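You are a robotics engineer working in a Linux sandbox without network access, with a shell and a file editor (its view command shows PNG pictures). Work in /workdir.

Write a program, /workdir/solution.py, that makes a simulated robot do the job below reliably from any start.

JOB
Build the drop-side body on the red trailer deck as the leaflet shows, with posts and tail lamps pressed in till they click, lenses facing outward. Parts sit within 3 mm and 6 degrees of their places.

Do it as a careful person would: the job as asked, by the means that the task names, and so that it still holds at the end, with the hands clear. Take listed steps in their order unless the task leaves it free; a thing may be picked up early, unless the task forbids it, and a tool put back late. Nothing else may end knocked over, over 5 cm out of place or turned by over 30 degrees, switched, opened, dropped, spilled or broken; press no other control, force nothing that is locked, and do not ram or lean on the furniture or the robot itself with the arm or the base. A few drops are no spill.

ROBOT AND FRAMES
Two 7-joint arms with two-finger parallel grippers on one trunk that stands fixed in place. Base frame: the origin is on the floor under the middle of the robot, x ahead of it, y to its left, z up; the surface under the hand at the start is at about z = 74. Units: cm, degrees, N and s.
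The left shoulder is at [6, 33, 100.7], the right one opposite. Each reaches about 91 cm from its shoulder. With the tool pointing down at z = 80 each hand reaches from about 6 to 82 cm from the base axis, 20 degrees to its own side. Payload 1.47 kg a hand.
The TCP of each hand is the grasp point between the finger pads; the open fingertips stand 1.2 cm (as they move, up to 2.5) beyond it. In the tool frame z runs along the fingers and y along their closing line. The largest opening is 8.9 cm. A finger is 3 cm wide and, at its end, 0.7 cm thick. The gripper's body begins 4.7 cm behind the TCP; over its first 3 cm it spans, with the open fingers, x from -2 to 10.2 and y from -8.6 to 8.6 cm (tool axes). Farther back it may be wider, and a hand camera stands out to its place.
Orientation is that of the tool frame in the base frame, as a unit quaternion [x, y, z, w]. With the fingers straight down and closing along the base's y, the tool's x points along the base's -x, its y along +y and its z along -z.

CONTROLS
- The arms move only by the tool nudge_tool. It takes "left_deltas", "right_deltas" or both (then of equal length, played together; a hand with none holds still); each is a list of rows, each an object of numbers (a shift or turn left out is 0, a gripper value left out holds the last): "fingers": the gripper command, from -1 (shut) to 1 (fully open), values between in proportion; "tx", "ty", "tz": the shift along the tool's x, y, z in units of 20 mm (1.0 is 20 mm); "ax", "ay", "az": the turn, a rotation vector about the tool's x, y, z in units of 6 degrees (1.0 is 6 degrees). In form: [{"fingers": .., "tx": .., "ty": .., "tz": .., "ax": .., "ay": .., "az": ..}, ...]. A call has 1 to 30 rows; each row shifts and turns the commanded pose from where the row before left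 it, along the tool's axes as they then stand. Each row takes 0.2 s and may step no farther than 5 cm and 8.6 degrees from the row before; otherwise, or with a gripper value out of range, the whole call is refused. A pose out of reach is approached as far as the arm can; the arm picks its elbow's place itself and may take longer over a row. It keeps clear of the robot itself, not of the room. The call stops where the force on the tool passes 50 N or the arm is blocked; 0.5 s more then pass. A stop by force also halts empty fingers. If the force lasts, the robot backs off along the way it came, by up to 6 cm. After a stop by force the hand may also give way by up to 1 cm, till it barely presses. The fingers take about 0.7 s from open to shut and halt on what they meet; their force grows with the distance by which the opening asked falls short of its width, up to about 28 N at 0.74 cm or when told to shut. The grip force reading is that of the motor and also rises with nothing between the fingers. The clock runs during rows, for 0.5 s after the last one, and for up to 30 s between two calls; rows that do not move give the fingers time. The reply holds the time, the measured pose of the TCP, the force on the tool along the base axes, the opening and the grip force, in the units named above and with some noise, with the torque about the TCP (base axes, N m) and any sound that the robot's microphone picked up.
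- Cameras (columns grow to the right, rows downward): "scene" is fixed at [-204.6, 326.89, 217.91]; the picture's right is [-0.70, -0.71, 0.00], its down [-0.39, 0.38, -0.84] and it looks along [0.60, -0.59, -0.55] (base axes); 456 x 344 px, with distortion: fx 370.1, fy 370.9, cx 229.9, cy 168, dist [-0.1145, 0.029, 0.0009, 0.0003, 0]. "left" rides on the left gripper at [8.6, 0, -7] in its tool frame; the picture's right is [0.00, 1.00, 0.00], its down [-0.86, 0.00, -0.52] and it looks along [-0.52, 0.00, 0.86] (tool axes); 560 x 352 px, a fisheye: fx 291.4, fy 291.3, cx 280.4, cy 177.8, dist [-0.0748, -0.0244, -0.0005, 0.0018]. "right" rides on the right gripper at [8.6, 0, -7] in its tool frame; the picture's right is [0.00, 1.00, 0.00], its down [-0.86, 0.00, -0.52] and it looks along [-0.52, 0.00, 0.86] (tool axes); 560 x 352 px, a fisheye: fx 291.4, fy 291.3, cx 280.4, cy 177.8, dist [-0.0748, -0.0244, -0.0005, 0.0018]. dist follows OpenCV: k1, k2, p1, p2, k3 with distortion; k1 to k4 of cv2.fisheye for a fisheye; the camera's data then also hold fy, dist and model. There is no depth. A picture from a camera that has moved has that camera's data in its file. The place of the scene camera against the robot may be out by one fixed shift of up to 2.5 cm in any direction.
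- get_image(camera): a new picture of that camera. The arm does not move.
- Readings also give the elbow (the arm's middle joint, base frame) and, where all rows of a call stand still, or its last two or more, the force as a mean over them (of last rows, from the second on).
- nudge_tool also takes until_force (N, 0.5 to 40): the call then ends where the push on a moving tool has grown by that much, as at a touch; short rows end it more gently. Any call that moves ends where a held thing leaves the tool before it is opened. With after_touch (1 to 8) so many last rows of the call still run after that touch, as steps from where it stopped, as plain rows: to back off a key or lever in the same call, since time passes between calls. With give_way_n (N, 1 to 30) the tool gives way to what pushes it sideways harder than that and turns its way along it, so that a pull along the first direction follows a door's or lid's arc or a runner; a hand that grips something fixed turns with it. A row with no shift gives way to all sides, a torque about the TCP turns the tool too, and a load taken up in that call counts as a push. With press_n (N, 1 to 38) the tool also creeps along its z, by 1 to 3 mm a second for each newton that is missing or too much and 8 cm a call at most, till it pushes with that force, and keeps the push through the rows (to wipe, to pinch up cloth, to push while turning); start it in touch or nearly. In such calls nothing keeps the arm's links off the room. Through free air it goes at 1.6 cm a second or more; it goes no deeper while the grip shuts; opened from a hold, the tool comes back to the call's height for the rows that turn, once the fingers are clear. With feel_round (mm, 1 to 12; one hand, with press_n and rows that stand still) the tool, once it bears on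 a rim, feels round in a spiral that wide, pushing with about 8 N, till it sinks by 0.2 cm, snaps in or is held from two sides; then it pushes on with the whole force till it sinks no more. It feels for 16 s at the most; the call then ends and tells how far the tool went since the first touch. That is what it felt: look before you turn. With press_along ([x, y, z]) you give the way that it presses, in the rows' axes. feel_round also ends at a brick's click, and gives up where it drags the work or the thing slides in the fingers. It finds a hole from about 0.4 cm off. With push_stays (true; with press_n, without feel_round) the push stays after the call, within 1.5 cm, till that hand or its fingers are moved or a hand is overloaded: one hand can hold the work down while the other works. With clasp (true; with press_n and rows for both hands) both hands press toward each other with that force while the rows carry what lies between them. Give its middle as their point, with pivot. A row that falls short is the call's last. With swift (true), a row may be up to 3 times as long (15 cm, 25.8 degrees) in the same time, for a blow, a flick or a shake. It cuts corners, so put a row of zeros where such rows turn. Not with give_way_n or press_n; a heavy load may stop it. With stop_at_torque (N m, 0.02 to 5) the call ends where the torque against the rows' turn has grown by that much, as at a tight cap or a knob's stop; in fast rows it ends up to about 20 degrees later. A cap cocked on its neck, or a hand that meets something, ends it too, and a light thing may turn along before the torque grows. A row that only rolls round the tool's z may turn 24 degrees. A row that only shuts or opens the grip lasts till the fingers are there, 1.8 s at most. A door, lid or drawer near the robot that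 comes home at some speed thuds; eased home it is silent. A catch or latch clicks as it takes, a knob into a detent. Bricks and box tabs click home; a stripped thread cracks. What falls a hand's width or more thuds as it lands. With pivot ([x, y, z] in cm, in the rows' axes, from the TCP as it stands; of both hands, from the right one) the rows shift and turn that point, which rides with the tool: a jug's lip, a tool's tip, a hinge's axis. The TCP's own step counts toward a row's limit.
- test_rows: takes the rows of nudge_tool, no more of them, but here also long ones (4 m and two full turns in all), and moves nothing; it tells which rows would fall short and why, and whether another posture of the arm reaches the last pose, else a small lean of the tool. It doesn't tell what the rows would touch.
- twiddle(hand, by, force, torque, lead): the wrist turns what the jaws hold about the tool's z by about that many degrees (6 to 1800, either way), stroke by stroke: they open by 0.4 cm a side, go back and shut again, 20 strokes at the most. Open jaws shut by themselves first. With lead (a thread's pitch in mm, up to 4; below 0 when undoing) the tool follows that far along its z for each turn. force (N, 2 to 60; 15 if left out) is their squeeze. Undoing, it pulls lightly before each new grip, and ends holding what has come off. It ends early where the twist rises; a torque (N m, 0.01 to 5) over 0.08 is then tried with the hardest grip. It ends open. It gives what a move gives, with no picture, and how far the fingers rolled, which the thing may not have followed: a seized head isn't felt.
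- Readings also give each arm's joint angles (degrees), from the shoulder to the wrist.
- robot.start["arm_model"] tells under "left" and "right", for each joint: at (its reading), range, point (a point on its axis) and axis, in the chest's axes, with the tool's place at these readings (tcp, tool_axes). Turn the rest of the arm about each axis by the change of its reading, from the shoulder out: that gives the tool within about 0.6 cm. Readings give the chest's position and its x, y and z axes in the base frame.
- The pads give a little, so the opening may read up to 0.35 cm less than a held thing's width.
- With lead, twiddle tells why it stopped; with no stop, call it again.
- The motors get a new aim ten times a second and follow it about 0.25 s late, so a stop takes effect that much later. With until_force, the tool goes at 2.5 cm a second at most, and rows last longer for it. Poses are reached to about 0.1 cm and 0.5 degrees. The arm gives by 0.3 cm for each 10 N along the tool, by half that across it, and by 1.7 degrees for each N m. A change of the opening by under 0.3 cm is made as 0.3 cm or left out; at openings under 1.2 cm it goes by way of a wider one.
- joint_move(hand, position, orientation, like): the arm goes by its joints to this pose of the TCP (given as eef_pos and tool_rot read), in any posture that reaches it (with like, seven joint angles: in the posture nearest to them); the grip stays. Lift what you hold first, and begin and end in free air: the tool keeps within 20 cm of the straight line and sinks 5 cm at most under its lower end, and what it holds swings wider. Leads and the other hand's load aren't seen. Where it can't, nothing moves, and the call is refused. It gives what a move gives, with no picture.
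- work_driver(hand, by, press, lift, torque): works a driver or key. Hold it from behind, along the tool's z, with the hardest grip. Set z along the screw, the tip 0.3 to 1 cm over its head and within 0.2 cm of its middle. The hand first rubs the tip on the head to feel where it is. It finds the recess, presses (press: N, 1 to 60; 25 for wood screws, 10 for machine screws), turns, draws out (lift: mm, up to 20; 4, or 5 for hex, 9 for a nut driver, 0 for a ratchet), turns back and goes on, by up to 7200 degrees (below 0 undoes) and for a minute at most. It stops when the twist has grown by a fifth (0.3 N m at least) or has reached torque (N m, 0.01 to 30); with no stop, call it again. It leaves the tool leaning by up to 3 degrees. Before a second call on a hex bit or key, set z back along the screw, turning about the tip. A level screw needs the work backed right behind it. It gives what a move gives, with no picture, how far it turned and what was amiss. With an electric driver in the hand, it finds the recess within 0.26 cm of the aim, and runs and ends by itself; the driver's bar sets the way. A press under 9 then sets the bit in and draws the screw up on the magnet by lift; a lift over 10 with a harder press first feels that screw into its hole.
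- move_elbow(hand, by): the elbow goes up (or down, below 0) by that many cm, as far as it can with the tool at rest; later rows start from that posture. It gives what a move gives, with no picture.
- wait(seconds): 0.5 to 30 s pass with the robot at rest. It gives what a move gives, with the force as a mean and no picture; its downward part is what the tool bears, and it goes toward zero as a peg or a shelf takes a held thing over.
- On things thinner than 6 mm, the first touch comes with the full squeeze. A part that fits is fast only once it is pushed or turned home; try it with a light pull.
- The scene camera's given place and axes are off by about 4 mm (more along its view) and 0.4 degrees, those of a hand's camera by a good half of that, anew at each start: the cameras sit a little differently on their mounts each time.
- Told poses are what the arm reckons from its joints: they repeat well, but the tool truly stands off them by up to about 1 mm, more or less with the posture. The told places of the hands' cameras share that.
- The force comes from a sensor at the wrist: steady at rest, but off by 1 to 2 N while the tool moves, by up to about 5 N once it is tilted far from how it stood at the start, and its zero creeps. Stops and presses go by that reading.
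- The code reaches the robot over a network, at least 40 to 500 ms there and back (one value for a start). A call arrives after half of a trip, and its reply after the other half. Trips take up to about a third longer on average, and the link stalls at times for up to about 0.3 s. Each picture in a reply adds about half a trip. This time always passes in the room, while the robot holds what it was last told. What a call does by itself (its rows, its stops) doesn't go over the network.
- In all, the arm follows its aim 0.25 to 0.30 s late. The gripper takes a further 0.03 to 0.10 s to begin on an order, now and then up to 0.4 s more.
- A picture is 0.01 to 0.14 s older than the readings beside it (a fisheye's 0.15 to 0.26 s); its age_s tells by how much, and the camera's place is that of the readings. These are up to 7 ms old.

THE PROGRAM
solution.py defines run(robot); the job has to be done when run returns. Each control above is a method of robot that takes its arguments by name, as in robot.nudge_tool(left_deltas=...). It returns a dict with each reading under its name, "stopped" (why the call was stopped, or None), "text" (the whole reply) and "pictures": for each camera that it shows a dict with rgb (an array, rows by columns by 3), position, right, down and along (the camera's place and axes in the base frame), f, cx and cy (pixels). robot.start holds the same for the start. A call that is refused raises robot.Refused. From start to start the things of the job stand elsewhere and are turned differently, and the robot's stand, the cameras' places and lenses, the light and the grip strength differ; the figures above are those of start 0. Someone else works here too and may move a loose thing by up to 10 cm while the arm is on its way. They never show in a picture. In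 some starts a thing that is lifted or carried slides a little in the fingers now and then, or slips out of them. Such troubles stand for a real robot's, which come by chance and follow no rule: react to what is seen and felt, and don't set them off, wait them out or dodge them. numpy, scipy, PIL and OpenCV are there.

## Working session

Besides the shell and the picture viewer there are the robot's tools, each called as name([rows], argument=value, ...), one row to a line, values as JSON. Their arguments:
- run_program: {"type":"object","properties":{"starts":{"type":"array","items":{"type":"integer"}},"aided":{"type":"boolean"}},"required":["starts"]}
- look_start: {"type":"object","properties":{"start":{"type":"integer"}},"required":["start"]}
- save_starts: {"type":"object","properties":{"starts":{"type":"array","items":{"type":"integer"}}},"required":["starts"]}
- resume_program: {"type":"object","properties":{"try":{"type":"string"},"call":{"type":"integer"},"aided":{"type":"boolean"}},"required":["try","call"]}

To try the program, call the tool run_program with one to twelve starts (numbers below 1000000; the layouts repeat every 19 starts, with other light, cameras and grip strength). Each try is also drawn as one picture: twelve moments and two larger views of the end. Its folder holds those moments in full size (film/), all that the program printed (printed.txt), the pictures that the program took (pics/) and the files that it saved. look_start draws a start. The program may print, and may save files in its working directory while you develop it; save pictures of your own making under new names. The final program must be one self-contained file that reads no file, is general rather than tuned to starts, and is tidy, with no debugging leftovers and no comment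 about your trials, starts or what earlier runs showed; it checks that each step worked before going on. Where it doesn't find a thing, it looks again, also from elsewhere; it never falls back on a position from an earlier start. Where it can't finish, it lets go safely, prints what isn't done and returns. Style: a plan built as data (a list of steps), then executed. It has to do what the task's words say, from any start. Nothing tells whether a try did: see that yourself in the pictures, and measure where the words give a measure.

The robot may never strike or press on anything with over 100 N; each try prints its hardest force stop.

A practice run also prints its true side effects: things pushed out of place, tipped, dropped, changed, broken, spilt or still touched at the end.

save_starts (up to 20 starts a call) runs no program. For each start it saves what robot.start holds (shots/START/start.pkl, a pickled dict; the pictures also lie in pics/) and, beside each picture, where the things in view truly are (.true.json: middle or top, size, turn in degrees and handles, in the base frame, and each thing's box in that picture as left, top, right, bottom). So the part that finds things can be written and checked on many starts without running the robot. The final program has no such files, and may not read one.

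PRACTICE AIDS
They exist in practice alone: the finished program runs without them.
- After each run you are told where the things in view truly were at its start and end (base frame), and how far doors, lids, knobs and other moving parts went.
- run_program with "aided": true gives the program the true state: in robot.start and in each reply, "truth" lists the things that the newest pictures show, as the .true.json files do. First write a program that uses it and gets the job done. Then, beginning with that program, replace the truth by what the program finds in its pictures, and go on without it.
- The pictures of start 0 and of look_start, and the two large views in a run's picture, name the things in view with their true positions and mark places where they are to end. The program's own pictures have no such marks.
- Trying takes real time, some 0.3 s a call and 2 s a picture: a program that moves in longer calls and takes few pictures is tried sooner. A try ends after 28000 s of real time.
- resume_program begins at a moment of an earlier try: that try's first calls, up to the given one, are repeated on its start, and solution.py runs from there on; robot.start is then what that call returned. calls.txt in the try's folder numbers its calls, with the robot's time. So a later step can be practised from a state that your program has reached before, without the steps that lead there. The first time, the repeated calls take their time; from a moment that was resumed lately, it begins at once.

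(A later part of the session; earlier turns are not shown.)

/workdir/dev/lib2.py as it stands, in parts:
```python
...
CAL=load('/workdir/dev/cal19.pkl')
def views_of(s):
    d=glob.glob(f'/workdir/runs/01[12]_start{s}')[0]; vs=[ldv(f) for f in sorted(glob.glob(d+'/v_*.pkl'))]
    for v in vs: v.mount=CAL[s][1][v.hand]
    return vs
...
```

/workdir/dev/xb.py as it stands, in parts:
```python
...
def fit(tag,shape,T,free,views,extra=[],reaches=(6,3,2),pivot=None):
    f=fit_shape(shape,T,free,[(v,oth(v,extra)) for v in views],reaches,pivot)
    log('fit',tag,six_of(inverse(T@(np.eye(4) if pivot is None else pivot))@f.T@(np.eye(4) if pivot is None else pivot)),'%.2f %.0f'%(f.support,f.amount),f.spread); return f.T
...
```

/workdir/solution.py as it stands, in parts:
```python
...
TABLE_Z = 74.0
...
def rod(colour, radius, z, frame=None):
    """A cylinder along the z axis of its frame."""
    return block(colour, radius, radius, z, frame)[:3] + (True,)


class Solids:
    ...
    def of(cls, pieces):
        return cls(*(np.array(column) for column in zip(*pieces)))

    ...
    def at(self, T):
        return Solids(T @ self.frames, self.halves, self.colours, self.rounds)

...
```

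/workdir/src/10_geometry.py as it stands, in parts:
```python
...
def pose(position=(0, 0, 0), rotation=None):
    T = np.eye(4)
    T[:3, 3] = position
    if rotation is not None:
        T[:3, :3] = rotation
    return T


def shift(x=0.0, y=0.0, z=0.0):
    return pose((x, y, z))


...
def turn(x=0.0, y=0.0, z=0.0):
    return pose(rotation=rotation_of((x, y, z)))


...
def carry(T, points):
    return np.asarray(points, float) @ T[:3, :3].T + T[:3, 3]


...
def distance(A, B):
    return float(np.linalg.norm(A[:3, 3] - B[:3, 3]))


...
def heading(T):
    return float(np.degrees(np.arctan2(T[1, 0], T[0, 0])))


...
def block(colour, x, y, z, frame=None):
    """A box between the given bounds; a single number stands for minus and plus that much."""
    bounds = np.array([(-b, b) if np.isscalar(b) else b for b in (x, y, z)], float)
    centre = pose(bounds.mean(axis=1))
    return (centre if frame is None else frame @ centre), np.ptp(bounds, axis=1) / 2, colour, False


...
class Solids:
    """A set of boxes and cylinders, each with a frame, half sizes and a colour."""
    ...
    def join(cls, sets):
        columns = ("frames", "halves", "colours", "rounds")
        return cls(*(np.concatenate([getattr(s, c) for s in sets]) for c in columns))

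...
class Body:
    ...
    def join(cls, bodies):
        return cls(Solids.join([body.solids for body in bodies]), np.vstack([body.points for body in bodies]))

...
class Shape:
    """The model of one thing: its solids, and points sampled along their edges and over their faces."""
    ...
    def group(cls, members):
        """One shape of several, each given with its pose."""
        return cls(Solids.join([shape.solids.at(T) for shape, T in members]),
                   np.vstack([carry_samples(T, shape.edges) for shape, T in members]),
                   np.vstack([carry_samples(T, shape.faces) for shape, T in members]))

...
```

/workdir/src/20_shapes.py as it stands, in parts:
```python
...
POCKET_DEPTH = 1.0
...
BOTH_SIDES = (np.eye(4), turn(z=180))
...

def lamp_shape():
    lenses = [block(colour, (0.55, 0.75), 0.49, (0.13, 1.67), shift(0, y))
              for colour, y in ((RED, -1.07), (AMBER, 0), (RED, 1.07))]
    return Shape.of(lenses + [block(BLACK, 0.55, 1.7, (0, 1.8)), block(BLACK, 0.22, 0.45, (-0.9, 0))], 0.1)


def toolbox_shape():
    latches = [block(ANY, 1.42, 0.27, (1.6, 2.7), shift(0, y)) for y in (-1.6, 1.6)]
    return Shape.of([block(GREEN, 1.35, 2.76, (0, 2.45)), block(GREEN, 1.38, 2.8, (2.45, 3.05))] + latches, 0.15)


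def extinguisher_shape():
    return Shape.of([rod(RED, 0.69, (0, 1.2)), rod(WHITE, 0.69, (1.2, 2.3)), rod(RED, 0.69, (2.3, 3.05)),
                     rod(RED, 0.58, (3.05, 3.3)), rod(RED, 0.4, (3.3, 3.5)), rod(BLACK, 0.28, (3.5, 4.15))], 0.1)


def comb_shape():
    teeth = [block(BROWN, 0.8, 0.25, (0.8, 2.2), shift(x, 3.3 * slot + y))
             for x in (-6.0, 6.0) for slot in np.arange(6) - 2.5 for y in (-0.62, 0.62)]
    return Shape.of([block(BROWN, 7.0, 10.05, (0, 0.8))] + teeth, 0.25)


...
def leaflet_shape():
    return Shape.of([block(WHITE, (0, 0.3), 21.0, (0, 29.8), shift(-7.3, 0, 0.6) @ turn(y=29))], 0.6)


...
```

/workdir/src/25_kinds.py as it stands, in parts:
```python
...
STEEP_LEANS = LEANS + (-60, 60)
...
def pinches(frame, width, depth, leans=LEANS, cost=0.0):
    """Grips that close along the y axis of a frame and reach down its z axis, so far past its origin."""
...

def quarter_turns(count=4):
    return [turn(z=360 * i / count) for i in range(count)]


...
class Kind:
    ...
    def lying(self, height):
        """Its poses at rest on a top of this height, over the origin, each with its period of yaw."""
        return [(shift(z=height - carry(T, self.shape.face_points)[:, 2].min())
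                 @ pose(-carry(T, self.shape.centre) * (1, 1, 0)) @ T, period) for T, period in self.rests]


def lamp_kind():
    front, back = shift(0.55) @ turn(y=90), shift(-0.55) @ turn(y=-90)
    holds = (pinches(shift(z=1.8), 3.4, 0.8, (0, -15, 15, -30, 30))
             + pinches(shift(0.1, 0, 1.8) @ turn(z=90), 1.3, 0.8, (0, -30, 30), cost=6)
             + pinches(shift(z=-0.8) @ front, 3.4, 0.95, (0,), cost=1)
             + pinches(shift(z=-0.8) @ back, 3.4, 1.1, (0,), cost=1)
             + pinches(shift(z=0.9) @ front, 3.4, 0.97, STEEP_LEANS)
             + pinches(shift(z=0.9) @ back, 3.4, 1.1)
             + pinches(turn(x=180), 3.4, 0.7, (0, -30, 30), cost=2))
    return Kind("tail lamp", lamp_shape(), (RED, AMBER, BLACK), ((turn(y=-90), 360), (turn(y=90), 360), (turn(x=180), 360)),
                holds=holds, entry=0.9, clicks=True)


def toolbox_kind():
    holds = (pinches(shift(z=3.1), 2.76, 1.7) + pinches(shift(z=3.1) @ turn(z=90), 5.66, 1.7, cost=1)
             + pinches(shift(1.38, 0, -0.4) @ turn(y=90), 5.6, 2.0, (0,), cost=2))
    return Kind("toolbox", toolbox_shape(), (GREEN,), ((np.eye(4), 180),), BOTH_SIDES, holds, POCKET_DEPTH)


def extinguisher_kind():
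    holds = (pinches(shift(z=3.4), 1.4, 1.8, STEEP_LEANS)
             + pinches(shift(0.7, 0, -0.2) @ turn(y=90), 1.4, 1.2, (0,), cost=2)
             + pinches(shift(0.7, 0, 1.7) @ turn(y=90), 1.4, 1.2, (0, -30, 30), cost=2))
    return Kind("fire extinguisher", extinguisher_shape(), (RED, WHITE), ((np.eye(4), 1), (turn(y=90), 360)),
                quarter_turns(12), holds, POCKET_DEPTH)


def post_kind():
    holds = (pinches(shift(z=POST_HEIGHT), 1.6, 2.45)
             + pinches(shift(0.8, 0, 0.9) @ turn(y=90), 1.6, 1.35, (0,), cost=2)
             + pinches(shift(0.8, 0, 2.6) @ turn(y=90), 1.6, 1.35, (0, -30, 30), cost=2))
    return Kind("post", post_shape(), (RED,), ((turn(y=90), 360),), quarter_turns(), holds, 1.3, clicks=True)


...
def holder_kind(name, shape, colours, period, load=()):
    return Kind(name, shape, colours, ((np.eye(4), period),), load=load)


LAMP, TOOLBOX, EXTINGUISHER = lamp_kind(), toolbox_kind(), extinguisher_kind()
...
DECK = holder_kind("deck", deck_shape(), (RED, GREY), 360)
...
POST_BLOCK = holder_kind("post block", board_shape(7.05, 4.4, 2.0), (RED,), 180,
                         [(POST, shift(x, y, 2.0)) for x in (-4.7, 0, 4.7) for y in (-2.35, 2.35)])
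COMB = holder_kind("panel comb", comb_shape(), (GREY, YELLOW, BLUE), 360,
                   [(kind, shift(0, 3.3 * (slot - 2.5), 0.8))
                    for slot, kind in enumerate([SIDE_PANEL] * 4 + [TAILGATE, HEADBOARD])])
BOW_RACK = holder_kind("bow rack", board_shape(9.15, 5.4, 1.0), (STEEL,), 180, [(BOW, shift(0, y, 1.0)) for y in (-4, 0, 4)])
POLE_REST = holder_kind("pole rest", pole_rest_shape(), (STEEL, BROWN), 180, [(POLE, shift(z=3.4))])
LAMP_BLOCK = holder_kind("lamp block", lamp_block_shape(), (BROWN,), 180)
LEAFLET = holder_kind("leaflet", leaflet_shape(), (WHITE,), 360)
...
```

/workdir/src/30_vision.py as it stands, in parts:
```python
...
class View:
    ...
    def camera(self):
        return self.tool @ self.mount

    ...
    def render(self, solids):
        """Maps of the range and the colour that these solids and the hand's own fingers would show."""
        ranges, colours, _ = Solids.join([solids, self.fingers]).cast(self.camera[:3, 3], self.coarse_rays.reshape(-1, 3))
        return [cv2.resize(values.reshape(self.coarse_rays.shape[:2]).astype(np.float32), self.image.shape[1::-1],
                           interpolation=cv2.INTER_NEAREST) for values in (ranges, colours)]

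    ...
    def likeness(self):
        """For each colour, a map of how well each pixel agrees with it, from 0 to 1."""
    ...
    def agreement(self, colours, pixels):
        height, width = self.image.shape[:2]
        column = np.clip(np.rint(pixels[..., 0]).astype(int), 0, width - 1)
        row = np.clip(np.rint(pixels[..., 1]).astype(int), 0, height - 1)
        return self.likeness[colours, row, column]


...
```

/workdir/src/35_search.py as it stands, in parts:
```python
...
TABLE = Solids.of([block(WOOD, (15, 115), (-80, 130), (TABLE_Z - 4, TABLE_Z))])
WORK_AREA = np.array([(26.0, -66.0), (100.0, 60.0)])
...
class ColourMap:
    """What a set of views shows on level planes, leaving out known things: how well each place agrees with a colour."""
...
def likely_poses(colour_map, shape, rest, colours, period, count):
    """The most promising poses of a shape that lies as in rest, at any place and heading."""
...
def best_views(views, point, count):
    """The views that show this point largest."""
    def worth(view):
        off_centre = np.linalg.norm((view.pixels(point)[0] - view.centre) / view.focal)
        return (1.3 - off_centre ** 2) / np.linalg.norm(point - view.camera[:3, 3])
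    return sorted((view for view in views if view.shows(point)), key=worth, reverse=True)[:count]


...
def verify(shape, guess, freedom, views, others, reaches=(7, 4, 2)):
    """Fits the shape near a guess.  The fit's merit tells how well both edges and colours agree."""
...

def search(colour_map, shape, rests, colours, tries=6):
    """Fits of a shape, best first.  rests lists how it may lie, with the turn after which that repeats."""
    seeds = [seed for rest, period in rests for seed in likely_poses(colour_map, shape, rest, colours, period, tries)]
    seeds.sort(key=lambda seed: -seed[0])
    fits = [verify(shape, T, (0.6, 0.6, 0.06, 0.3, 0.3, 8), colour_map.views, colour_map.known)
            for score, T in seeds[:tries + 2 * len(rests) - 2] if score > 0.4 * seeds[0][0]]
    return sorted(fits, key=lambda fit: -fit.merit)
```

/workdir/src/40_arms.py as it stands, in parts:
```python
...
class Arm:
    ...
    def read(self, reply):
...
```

View /workdir/v/a.png

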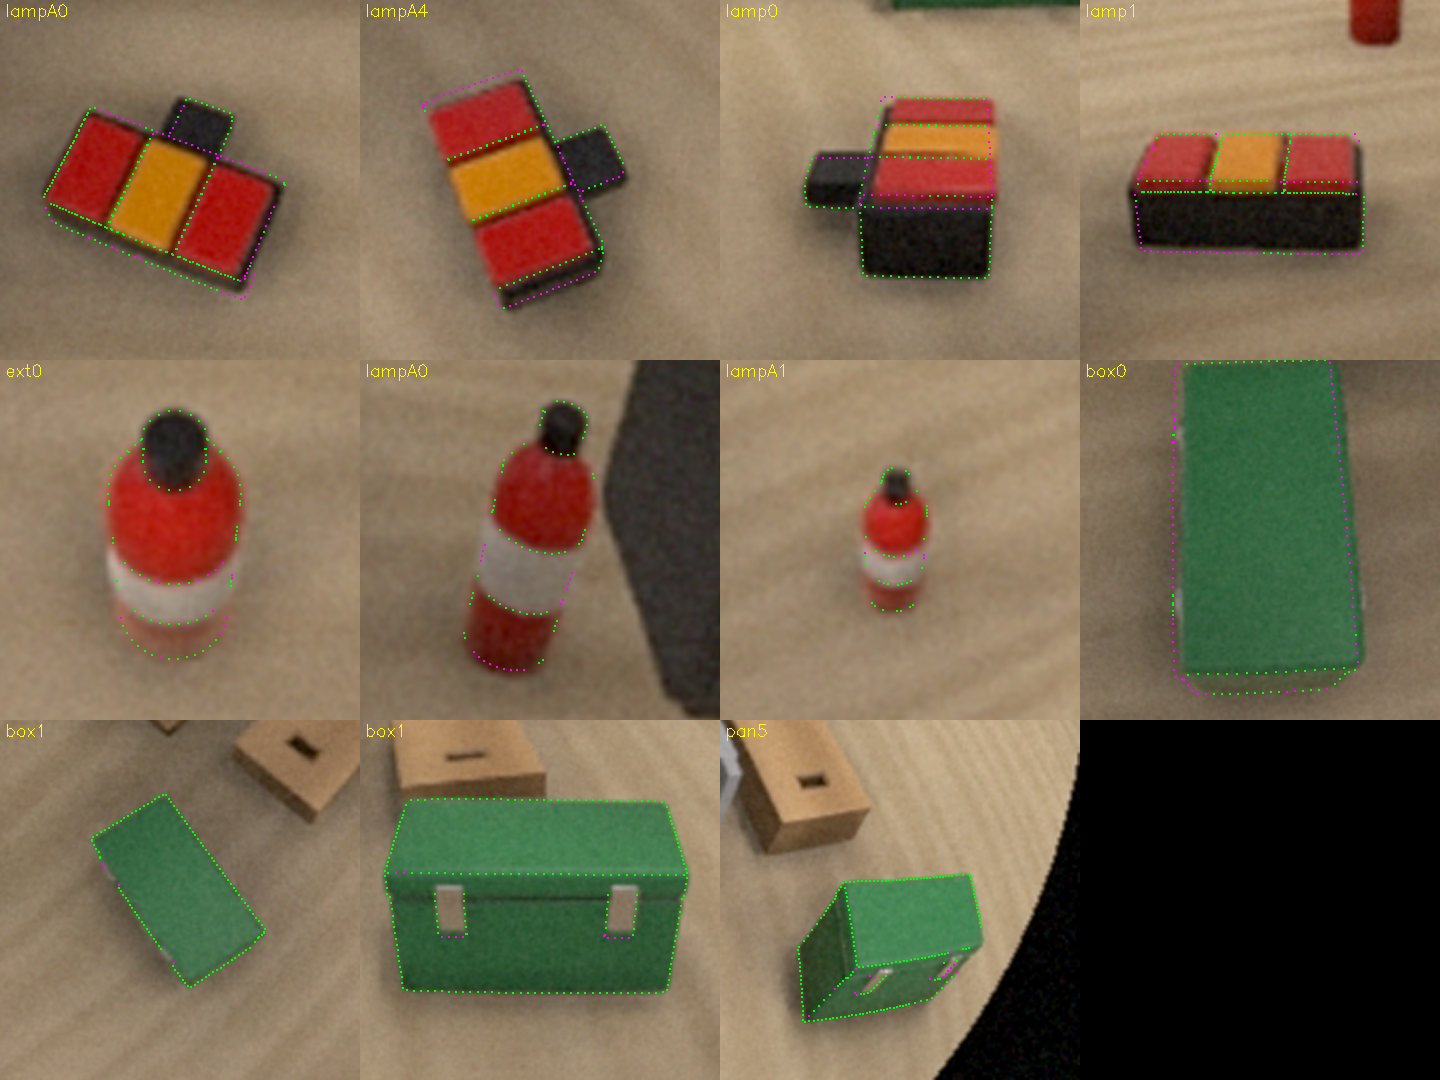

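```bash
cd /workdir && python - <<'E'
p='src/20_shapes.py'; s=open(p).read()
a=s.index('def lamp_shape'); b=s.index('def comb_shape')
s=s[:a]+'''def lamp_shape():
    lenses = [block(colour, (0.5, 0.7), 0.48, (0.1, 1.5), shift(0, y))
              for colour, y in ((RED, -1.02), (AMBER, 0), (RED, 1.02))]
    return Shape.of(lenses + [block(BLACK, 0.5, 1.6, (0, 1.6)), block(BLACK, 0.2, 0.42, (-0.9, 0))], 0.1)


def toolbox_shape():
    latches = [block(ANY, 1.44, 0.27, (1.55, 2.7), shift(0, y)) for y in (-1.6, 1.6)]
    return Shape.of([block(GREEN, 1.33, 2.75, (0, 2.5)), block(GREEN, 1.39, 2.8, (2.5, 3.05))] + latches, 0.15)


def extinguisher_shape():
    return Shape.of([rod(RED, 0.65, (0, 1.15)), rod(STEEL, 0.66, (1.15, 2.28)), rod(RED, 0.65, (2.28, 3.0)),
                     rod(RED, 0.55, (3.0, 3.3)), rod(RED, 0.38, (3.3, 3.55)), rod(BLACK, 0.28, (3.55, 4.15))], 0.1)


'''+s[b:]
open(p,'w').write(s)
p='src/25_kinds.py'; s=open(p).read()
a=s.index('def lamp_kind'); b=s.index('def post_kind')
s=s[:a]+'''def lamp_kind():
    """A lying lamp is taken low by its ends, which leaves their upper half to the other hand."""
    front, back = shift(0.5) @ turn(y=90), shift(-0.5) @ turn(y=-90)
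    holds = (pinches(shift(z=1.6), 3.2, 0.7, (0, -15, 15, -30, 30))
             + pinches(shift(z=-0.87) @ front, 3.2, 0.86, (0,), cost=1)
             + pinches(shift(z=-0.87) @ back, 3.2, 1.05, (0,), cost=1)
             + pinches(shift(z=0.8) @ front, 3.2, 0.87, STEEP_LEANS)
             + pinches(shift(z=0.8) @ back, 3.2, 1.05)
             + pinches(turn(x=180), 3.2, 0.62, (0, -30, 30), cost=2))
    rests = ((turn(y=-90), 360), (turn(y=90), 360), (turn(x=180), 360))
    return Kind("tail lamp", lamp_shape(), (RED, AMBER, BLACK), rests, holds=holds, entry=0.9, clicks=True)


def toolbox_kind():
    holds = (pinches(shift(z=3.05), 2.8, 1.7) + pinches(shift(z=3.05) @ turn(z=90), 5.6, 1.7, cost=1)
             + pinches(shift(1.39, 0, -0.45) @ turn(y=90), 5.5, 2.0, (0,), cost=2))
    rests = ((np.eye(4), 180), (turn(y=90), 360))
    return Kind("toolbox", toolbox_shape(), (GREEN,), rests, BOTH_SIDES, holds, POCKET_DEPTH)


def extinguisher_kind():
    holds = (pinches(shift(z=3.4), 1.3, 1.9, STEEP_LEANS)
             + pinches(shift(0.65, 0, -0.3) @ turn(y=90), 1.3, 1.12, (0,), cost=2)
             + pinches(shift(0.65, 0, 1.7) @ turn(y=90), 1.3, 1.12, (0, -30, 30), cost=2))
    rests = ((np.eye(4), 1), (turn(y=90), 360))
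    return Kind("fire extinguisher", extinguisher_shape(), (RED,), rests, quarter_turns(12), holds, POCKET_DEPTH)


'''+s[b:]
s=s.replace("quarter_turns","even_turns").replace("def even_turns(count=4)","def even_turns(count)").replace("even_turns()","even_turns(4)")
s=s.replace('''    return Kind(name, shape, colours, ((np.eye(4), period),), load=load)''','''    return Kind(name, shape, colours, ((np.eye(4), period),), load=load)''')
s=s.replace('''        return [(shift(z=height - carry(T, self.shape.face_points)[:, 2].min())
                 @ pose(-carry(T, self.shape.centre) * (1, 1, 0)) @ T, period) for T, period in self.rests]''','''        return [(shift(z=height - carry(T, self.shape.face_points)[:, 2].min())
                 @ pose(-carry(T, self.shape.centre) * (1, 1, 0)) @ T, period) for T, period in self.rests]''')
open(p,'w').write(s)
p='src/20_shapes.py'; s=open(p).read()
s=s.replace("return Shape.of([block(WHITE, (0, 0.3), 21.0, (0, 29.8), shift(-7.3, 0, 0.6) @ turn(y=29))], 0.6)","return Shape.of([block(WHITE, (0, 0.3), 21.0, (0, 29.8), shift(z=0.6) @ turn(y=29)),\n                     block(ANY, (0.4, 15.0), 15.0, (0, 0.3))], 0.6)")
open(p,'w').write(s)
p='src/35_search.py'; s=open(p).read()
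a=s.index('def search(')
s=s[:a]+'''def search(colour_map, shape, rests, colours, tries=6):
    """Fits of a shape, best first.  rests lists how it may lie, with the yaw after which that looks the same."""
    fits = []
    for rest, period in rests:
        seeds = likely_poses(colour_map, shape, rest, colours, period, tries)
        fits += [verify(shape, T, (0.6, 0.6, 0.06, 0.3, 0.3, 8), colour_map.views, colour_map.known)
                 for score, T in seeds if score > 0.4 * seeds[0][0]]
    return sorted(fits, key=lambda fit: -fit.merit)


def find_leaflet(views, known):
    """The leaflet leans on its stand at the back of the table and faces the robot."""
    shape = LEAFLET.shape
    sights = [(view, Solids.join([known, view.fingers])) for view in best_views(views, np.array([86.0, 0.0, 80.0]), 4)]
    guesses = [shift(x, y, TABLE_Z) @ turn(z=yaw)
               for x in range(74, 99, 3) for y in range(-30, 31, 5) for yaw in (-16, -8, 0, 8, 16)]
    face = shape.face_points[shape.face_normals[:, 0] < -0.5][::7]
    strip = np.array([(x, y, 0) for x in (-1.5, -3.0) for y in np.linspace(-21, 21, 15)]
                     + [(x, y, 0) for x in (1.0, 4.0, 7.0) for y in (-25, -23, 23, 25)])

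    def share(points, colours):
        seen = [np.maximum(*(view.agreement(colour, pixels[inside]) for colour in colours))
                for view, _ in sights for pixels, inside in [view.pixels(points)]]
        return np.concatenate(seen).sum() / (sum(map(len, seen)) + 10)

    guesses.sort(key=lambda T: -share(carry(T, face), (WHITE, GREY)) * share(carry(T, strip), (WOOD, BROWN)) ** 2)
    fits = [verify(shape, T, (2, 3, 0.2, 0.3, 1.5, 5), [view for view, _ in sights], known, (20, 12, 6, 3)) for T in guesses[:6]]
    return max(fits, key=lambda fit: fit.support)


def find_clutter(views, known):
    """Columns that enclose whatever else stands on the table: all that no view sees past."""
    cell, levels = 1.5, TABLE_Z + np.arange(0.8, 44, 2.0)
    xs, ys = np.arange(30, 104, cell), np.arange(-84, 78, cell)
    voxels = np.stack(np.meshgrid(xs, ys, levels, indexing="ij"), axis=-1)
    free, seen = np.zeros(voxels.shape[:3], bool), np.zeros(voxels.shape[:3], int)
    for view in views:
        ranges, colours = view.render(known)
        wooden = np.maximum(view.likeness[WOOD], view.likeness[BROWN]) > 0.5
        explained = wooden | (cv2.dilate(((colours != WOOD) & (ranges < 1e3)).astype(np.uint8), np.ones((9, 9))) > 0)
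        pixels, inside = view.pixels(voxels)
        column, row = np.rint(pixels[inside]).astype(int).T
        nearest = cv2.erode(ranges, np.ones((9, 9)))[row, column]
        in_front = np.linalg.norm(voxels[inside] - view.camera[:3, 3], axis=1) < nearest + 2.0
        seen[inside] += in_front
        free[inside] |= in_front & explained[row, column] & (nearest < 1e3)
    filled = np.cumprod(~free, axis=2).sum(axis=2) * (seen[..., 0] > 0)
    pieces = []
    for y, counts in zip(ys, filled.T):
        for count, run in itertools.groupby(zip(counts, xs), key=lambda entry: entry[0]):
            run = [x for _, x in run]
            if count:
                pieces.append(block(ANY, (run[0] - cell / 2, run[-1] + cell / 2), (y - cell / 2, y + cell / 2),
                                    (TABLE_Z, levels[count - 1] + 1.0)))
    return pieces
'''
open(p,'w').write(s)
E
cat > dev/u1.py <<'E'
from lib2 import *
import os
def go(s):
    vs=views_of(s); TD=CAL[s][0]; known=[TABLE,DECK.shape.solids.at(TD)]; out=f'{s:2d} '; found=[('deck',TD)]
    for k in (COMB,POST_BLOCK,BOW_RACK,POLE_REST,LEAFLET,TOOLBOX,LAMP,LAMP,EXTINGUISHER,LAMP_BLOCK):
        t=time.time(); G=Shape.group([(k.shape,np.eye(4))]+[(c.shape,T) for c,T in k.load])
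        if k is LEAFLET: fits=[find_leaflet(vs,Solids.join(known))]; fits[0].merit=fits[0].support
        else: fits=search(ColourMap(vs,Solids.join(known),WORK_AREA),G,k.lying(74)[:1],k.colours)
        f=fits[0]; other=[g.merit for g in fits if distance(g.T,f.T)>3]+[0]
        out+='%s %.2f/%.2f '%(k.name[:6],f.merit,other[0])+('(%.0f %.0f %.0f) '%(*f.T[:2,3],heading(f.T)) if k in(LAMP,EXTINGUISHER,LEAFLET) else '')
        known.append(G.solids.at(f.T)); found.append((k.name,f.T))
    cl=find_clutter(vs,Solids.join(known)); pickle.dump((found,cl),open(f'/workdir/dev/w{s}.pkl','wb'))
    return out+str(len(cl))
for s in map(int,sys.argv[1:]): print(go(s),flush=True)
E
cd dev; export OMP_NUM_THREADS=1 OPENBLAS_NUM_THREADS=1; (python u1.py 0 1 2 3 4 5 6 7 8 9 > /tmp/a.txt 2>&1 & python u1.py 10 11 12 13 14 15 16 17 18 > /tmp/b.txt 2>&1; wait); cat /tmp/a.txt /tmp/b.txt
```

```text
 0 panel  0.50/0.12 post b 0.64/0.29 bow ra 0.62/0.31 pole r 0.41/0.25 leafle 0.99/0.00 (81 -9 -5) toolbo 0.75/0.00 tail l 0.63/0.44 (48 7 90) tail l 0.44/0.00 (81 17 77) fire e 0.19/0.01 (36 36 0) lamp b 0.78/0.24 252
 1 panel  0.51/0.28 post b 0.55/0.29 bow ra 0.52/0.26 pole r 0.46/0.35 leafle 1.00/0.00 (81 -11 -1) toolbo 0.82/0.00 tail l 0.53/0.41 (42 6 156) tail l 0.41/0.04 (56 35 88) fire e 0.19/0.00 (74 7 -0) lamp b 0.69/0.24 305
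 2 panel  0.54/0.19 post b 0.55/0.30 bow ra 0.67/0.34 pole r 0.58/0.40 leafle 0.92/0.00 (82 1 -1) toolbo 0.77/0.00 tail l 0.38/0.33 (56 38 -159) tail l 0.33/0.07 (71 25 87) fire e 0.14/0.00 (63 20 -0) lamp b 0.71/0.00 355
 3 panel  0.52/0.00 post b 0.62/0.32 bow ra 0.63/0.33 pole r 0.60/0.38 leafle 0.67/0.00 (78 -6 -4) toolbo 0.73/0.00 tail l 0.41/0.34 (67 3 170) tail l 0.34/0.05 (60 43 -11) fire e 0.13/0.02 (67 37 -0) lamp b 0.79/0.23 326
 4 panel  0.45/0.00 post b 0.57/0.27 bow ra 0.60/0.28 pole r 0.38/0.30 leafle 1.00/0.00 (82 -7 1) toolbo 0.75/0.00 tail l 0.53/0.52 (48 -7 -65) tail l 0.52/0.03 (43 13 130) fire e 0.18/0.01 (67 48 0) lamp b 0.71/0.23 253
 5 panel  0.47/0.00 post b 0.49/0.28 bow ra 0.60/0.31 pole r 0.56/0.39 leafle 1.00/0.00 (81 -20 4) toolbo 0.75/0.00 tail l 0.46/0.00 (57 3 -86) tail l 0.28/0.10 (72 5 96) fire e 0.10/0.08 (57 24 -0) lamp b 0.80/0.25 298
 6 panel  0.46/0.15 post b 0.53/0.27 bow ra 0.57/0.30 pole r 0.43/0.26 leafle 1.00/0.00 (85 -10 4) toolbo 0.66/0.00 tail l 0.49/0.41 (45 19 87) tail l 0.41/0.04 (44 10 76) fire e 0.11/0.10 (59 42 -0) lamp b 0.69/0.13 169
 7 panel  0.52/0.15 post b 0.53/0.25 bow ra 0.59/0.29 pole r 0.58/0.43 leafle 1.00/0.00 (79 -11 3) toolbo 0.75/0.00 tail l 0.50/0.33 (53 12 150) tail l 0.33/0.09 (80 40 -133) fire e 0.13/0.02 (79 15 0) lamp b 0.68/0.22 244
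 8 panel  0.47/0.00 post b 0.52/0.23 bow ra 0.56/0.26 pole r 0.53/0.37 leafle 0.51/0.00 (82 2 0) toolbo 0.64/0.00 tail l 0.22/0.20 (44 37 49) tail l 0.20/0.07 (92 34 75) fire e 0.11/0.00 (73 12 -0) lamp b 0.67/0.25 245
 9 panel  0.46/0.20 post b 0.57/0.33 bow ra 0.65/0.29 pole r 0.64/0.48 leafle 1.00/0.00 (82 -28 -1) toolbo 0.81/0.00 tail l 0.48/0.38 (68 1 -8) tail l 0.38/0.06 (54 25 113) fire e 0.12/0.09 (61 33 -0) lamp b 0.82/0.26 339
10 panel  0.47/0.00 post b 0.57/0.32 bow ra 0.58/0.31 pole r 0.41/0.24 leafle 0.99/0.00 (81 -21 -3) toolbo 0.76/0.00 tail l 0.54/0.31 (41 4 120) tail l 0.31/0.06 (51 35 180) fire e 0.18/0.08 (74 2 0) lamp b 0.89/0.28 310
11 panel  0.55/0.13 post b 0.63/0.31 bow ra 0.66/0.35 pole r 0.44/0.21 leafle 0.99/0.00 (81 -7 5) toolbo 0.76/0.00 tail l 0.45/0.43 (39 19 66) tail l 0.43/0.00 (54 40 91) fire e 0.17/0.01 (34 23 0) lamp b 0.74/0.11 263
12 panel  0.47/0.00 post b 0.52/0.24 bow ra 0.64/0.29 pole r 0.58/0.44 leafle 0.99/0.00 (81 -11 3) toolbo 0.77/0.00 tail l 0.34/0.33 (66 16 -173) tail l 0.33/0.06 (47 20 49) fire e 0.14/0.00 (88 27 -0) lamp b 0.60/0.26 238
13 panel  0.53/0.19 post b 0.50/0.25 bow ra 0.55/0.31 pole r 0.48/0.36 leafle 0.97/0.00 (81 -7 1) toolbo 0.76/0.00 tail l 0.36/0.32 (78 45 19) tail l 0.32/0.09 (47 40 -176) fire e 0.18/0.00 (86 25 -0) lamp b 0.74/0.16 260
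14 panel  0.53/0.14 post b 0.53/0.30 bow ra 0.59/0.29 pole r 0.42/0.37 leafle 0.57/0.00 (82 -8 1) toolbo 0.70/0.00 tail l 0.42/0.30 (76 20 146) tail l 0.30/0.07 (56 45 61) fire e 0.18/0.02 (71 46 -0) lamp b 0.69/0.00 324
15 panel  0.51/0.00 post b 0.61/0.30 bow ra 0.68/0.35 pole r 0.59/0.34 leafle 1.00/0.00 (80 -8 -0) toolbo 0.73/0.00 tail l 0.41/0.40 (68 45 101) tail l 0.40/0.03 (41 38 19) fire e 0.19/0.00 (49 23 0) lamp b 0.77/0.27 238
16 panel  0.48/0.28 post b 0.52/0.24 bow ra 0.56/0.30 pole r 0.51/0.38 leafle 0.97/0.00 (80 -11 0) toolbo 0.73/0.00 tail l 0.27/0.21 (39 20 123) tail l 0.21/0.07 (78 14 91) fire e 0.13/0.00 (74 42 0) lamp b 0.71/0.27 277
17 panel  0.46/0.26 post b 0.58/0.29 bow ra 0.67/0.35 pole r 0.57/0.34 leafle 0.99/0.00 (81 -15 -1) toolbo 0.65/0.00 tail l 0.34/0.25 (57 29 121) tail l 0.25/0.03 (48 30 92) fire e 0.15/0.00 (40 9 -0) lamp b 0.65/0.00 379
18 panel  0.59/0.33 post b 0.63/0.32 bow ra 0.64/0.32 pole r 0.59/0.34 leafle 0.23/0.00 (84 -11 -9) toolbo 0.73/0.00 tail l 0.36/0.35 (48 44 -163) tail l 0.35/0.04 (53 45 -28) fire e 0.16/0.00 (56 37 -0) lamp b 0.75/0.17 250
```

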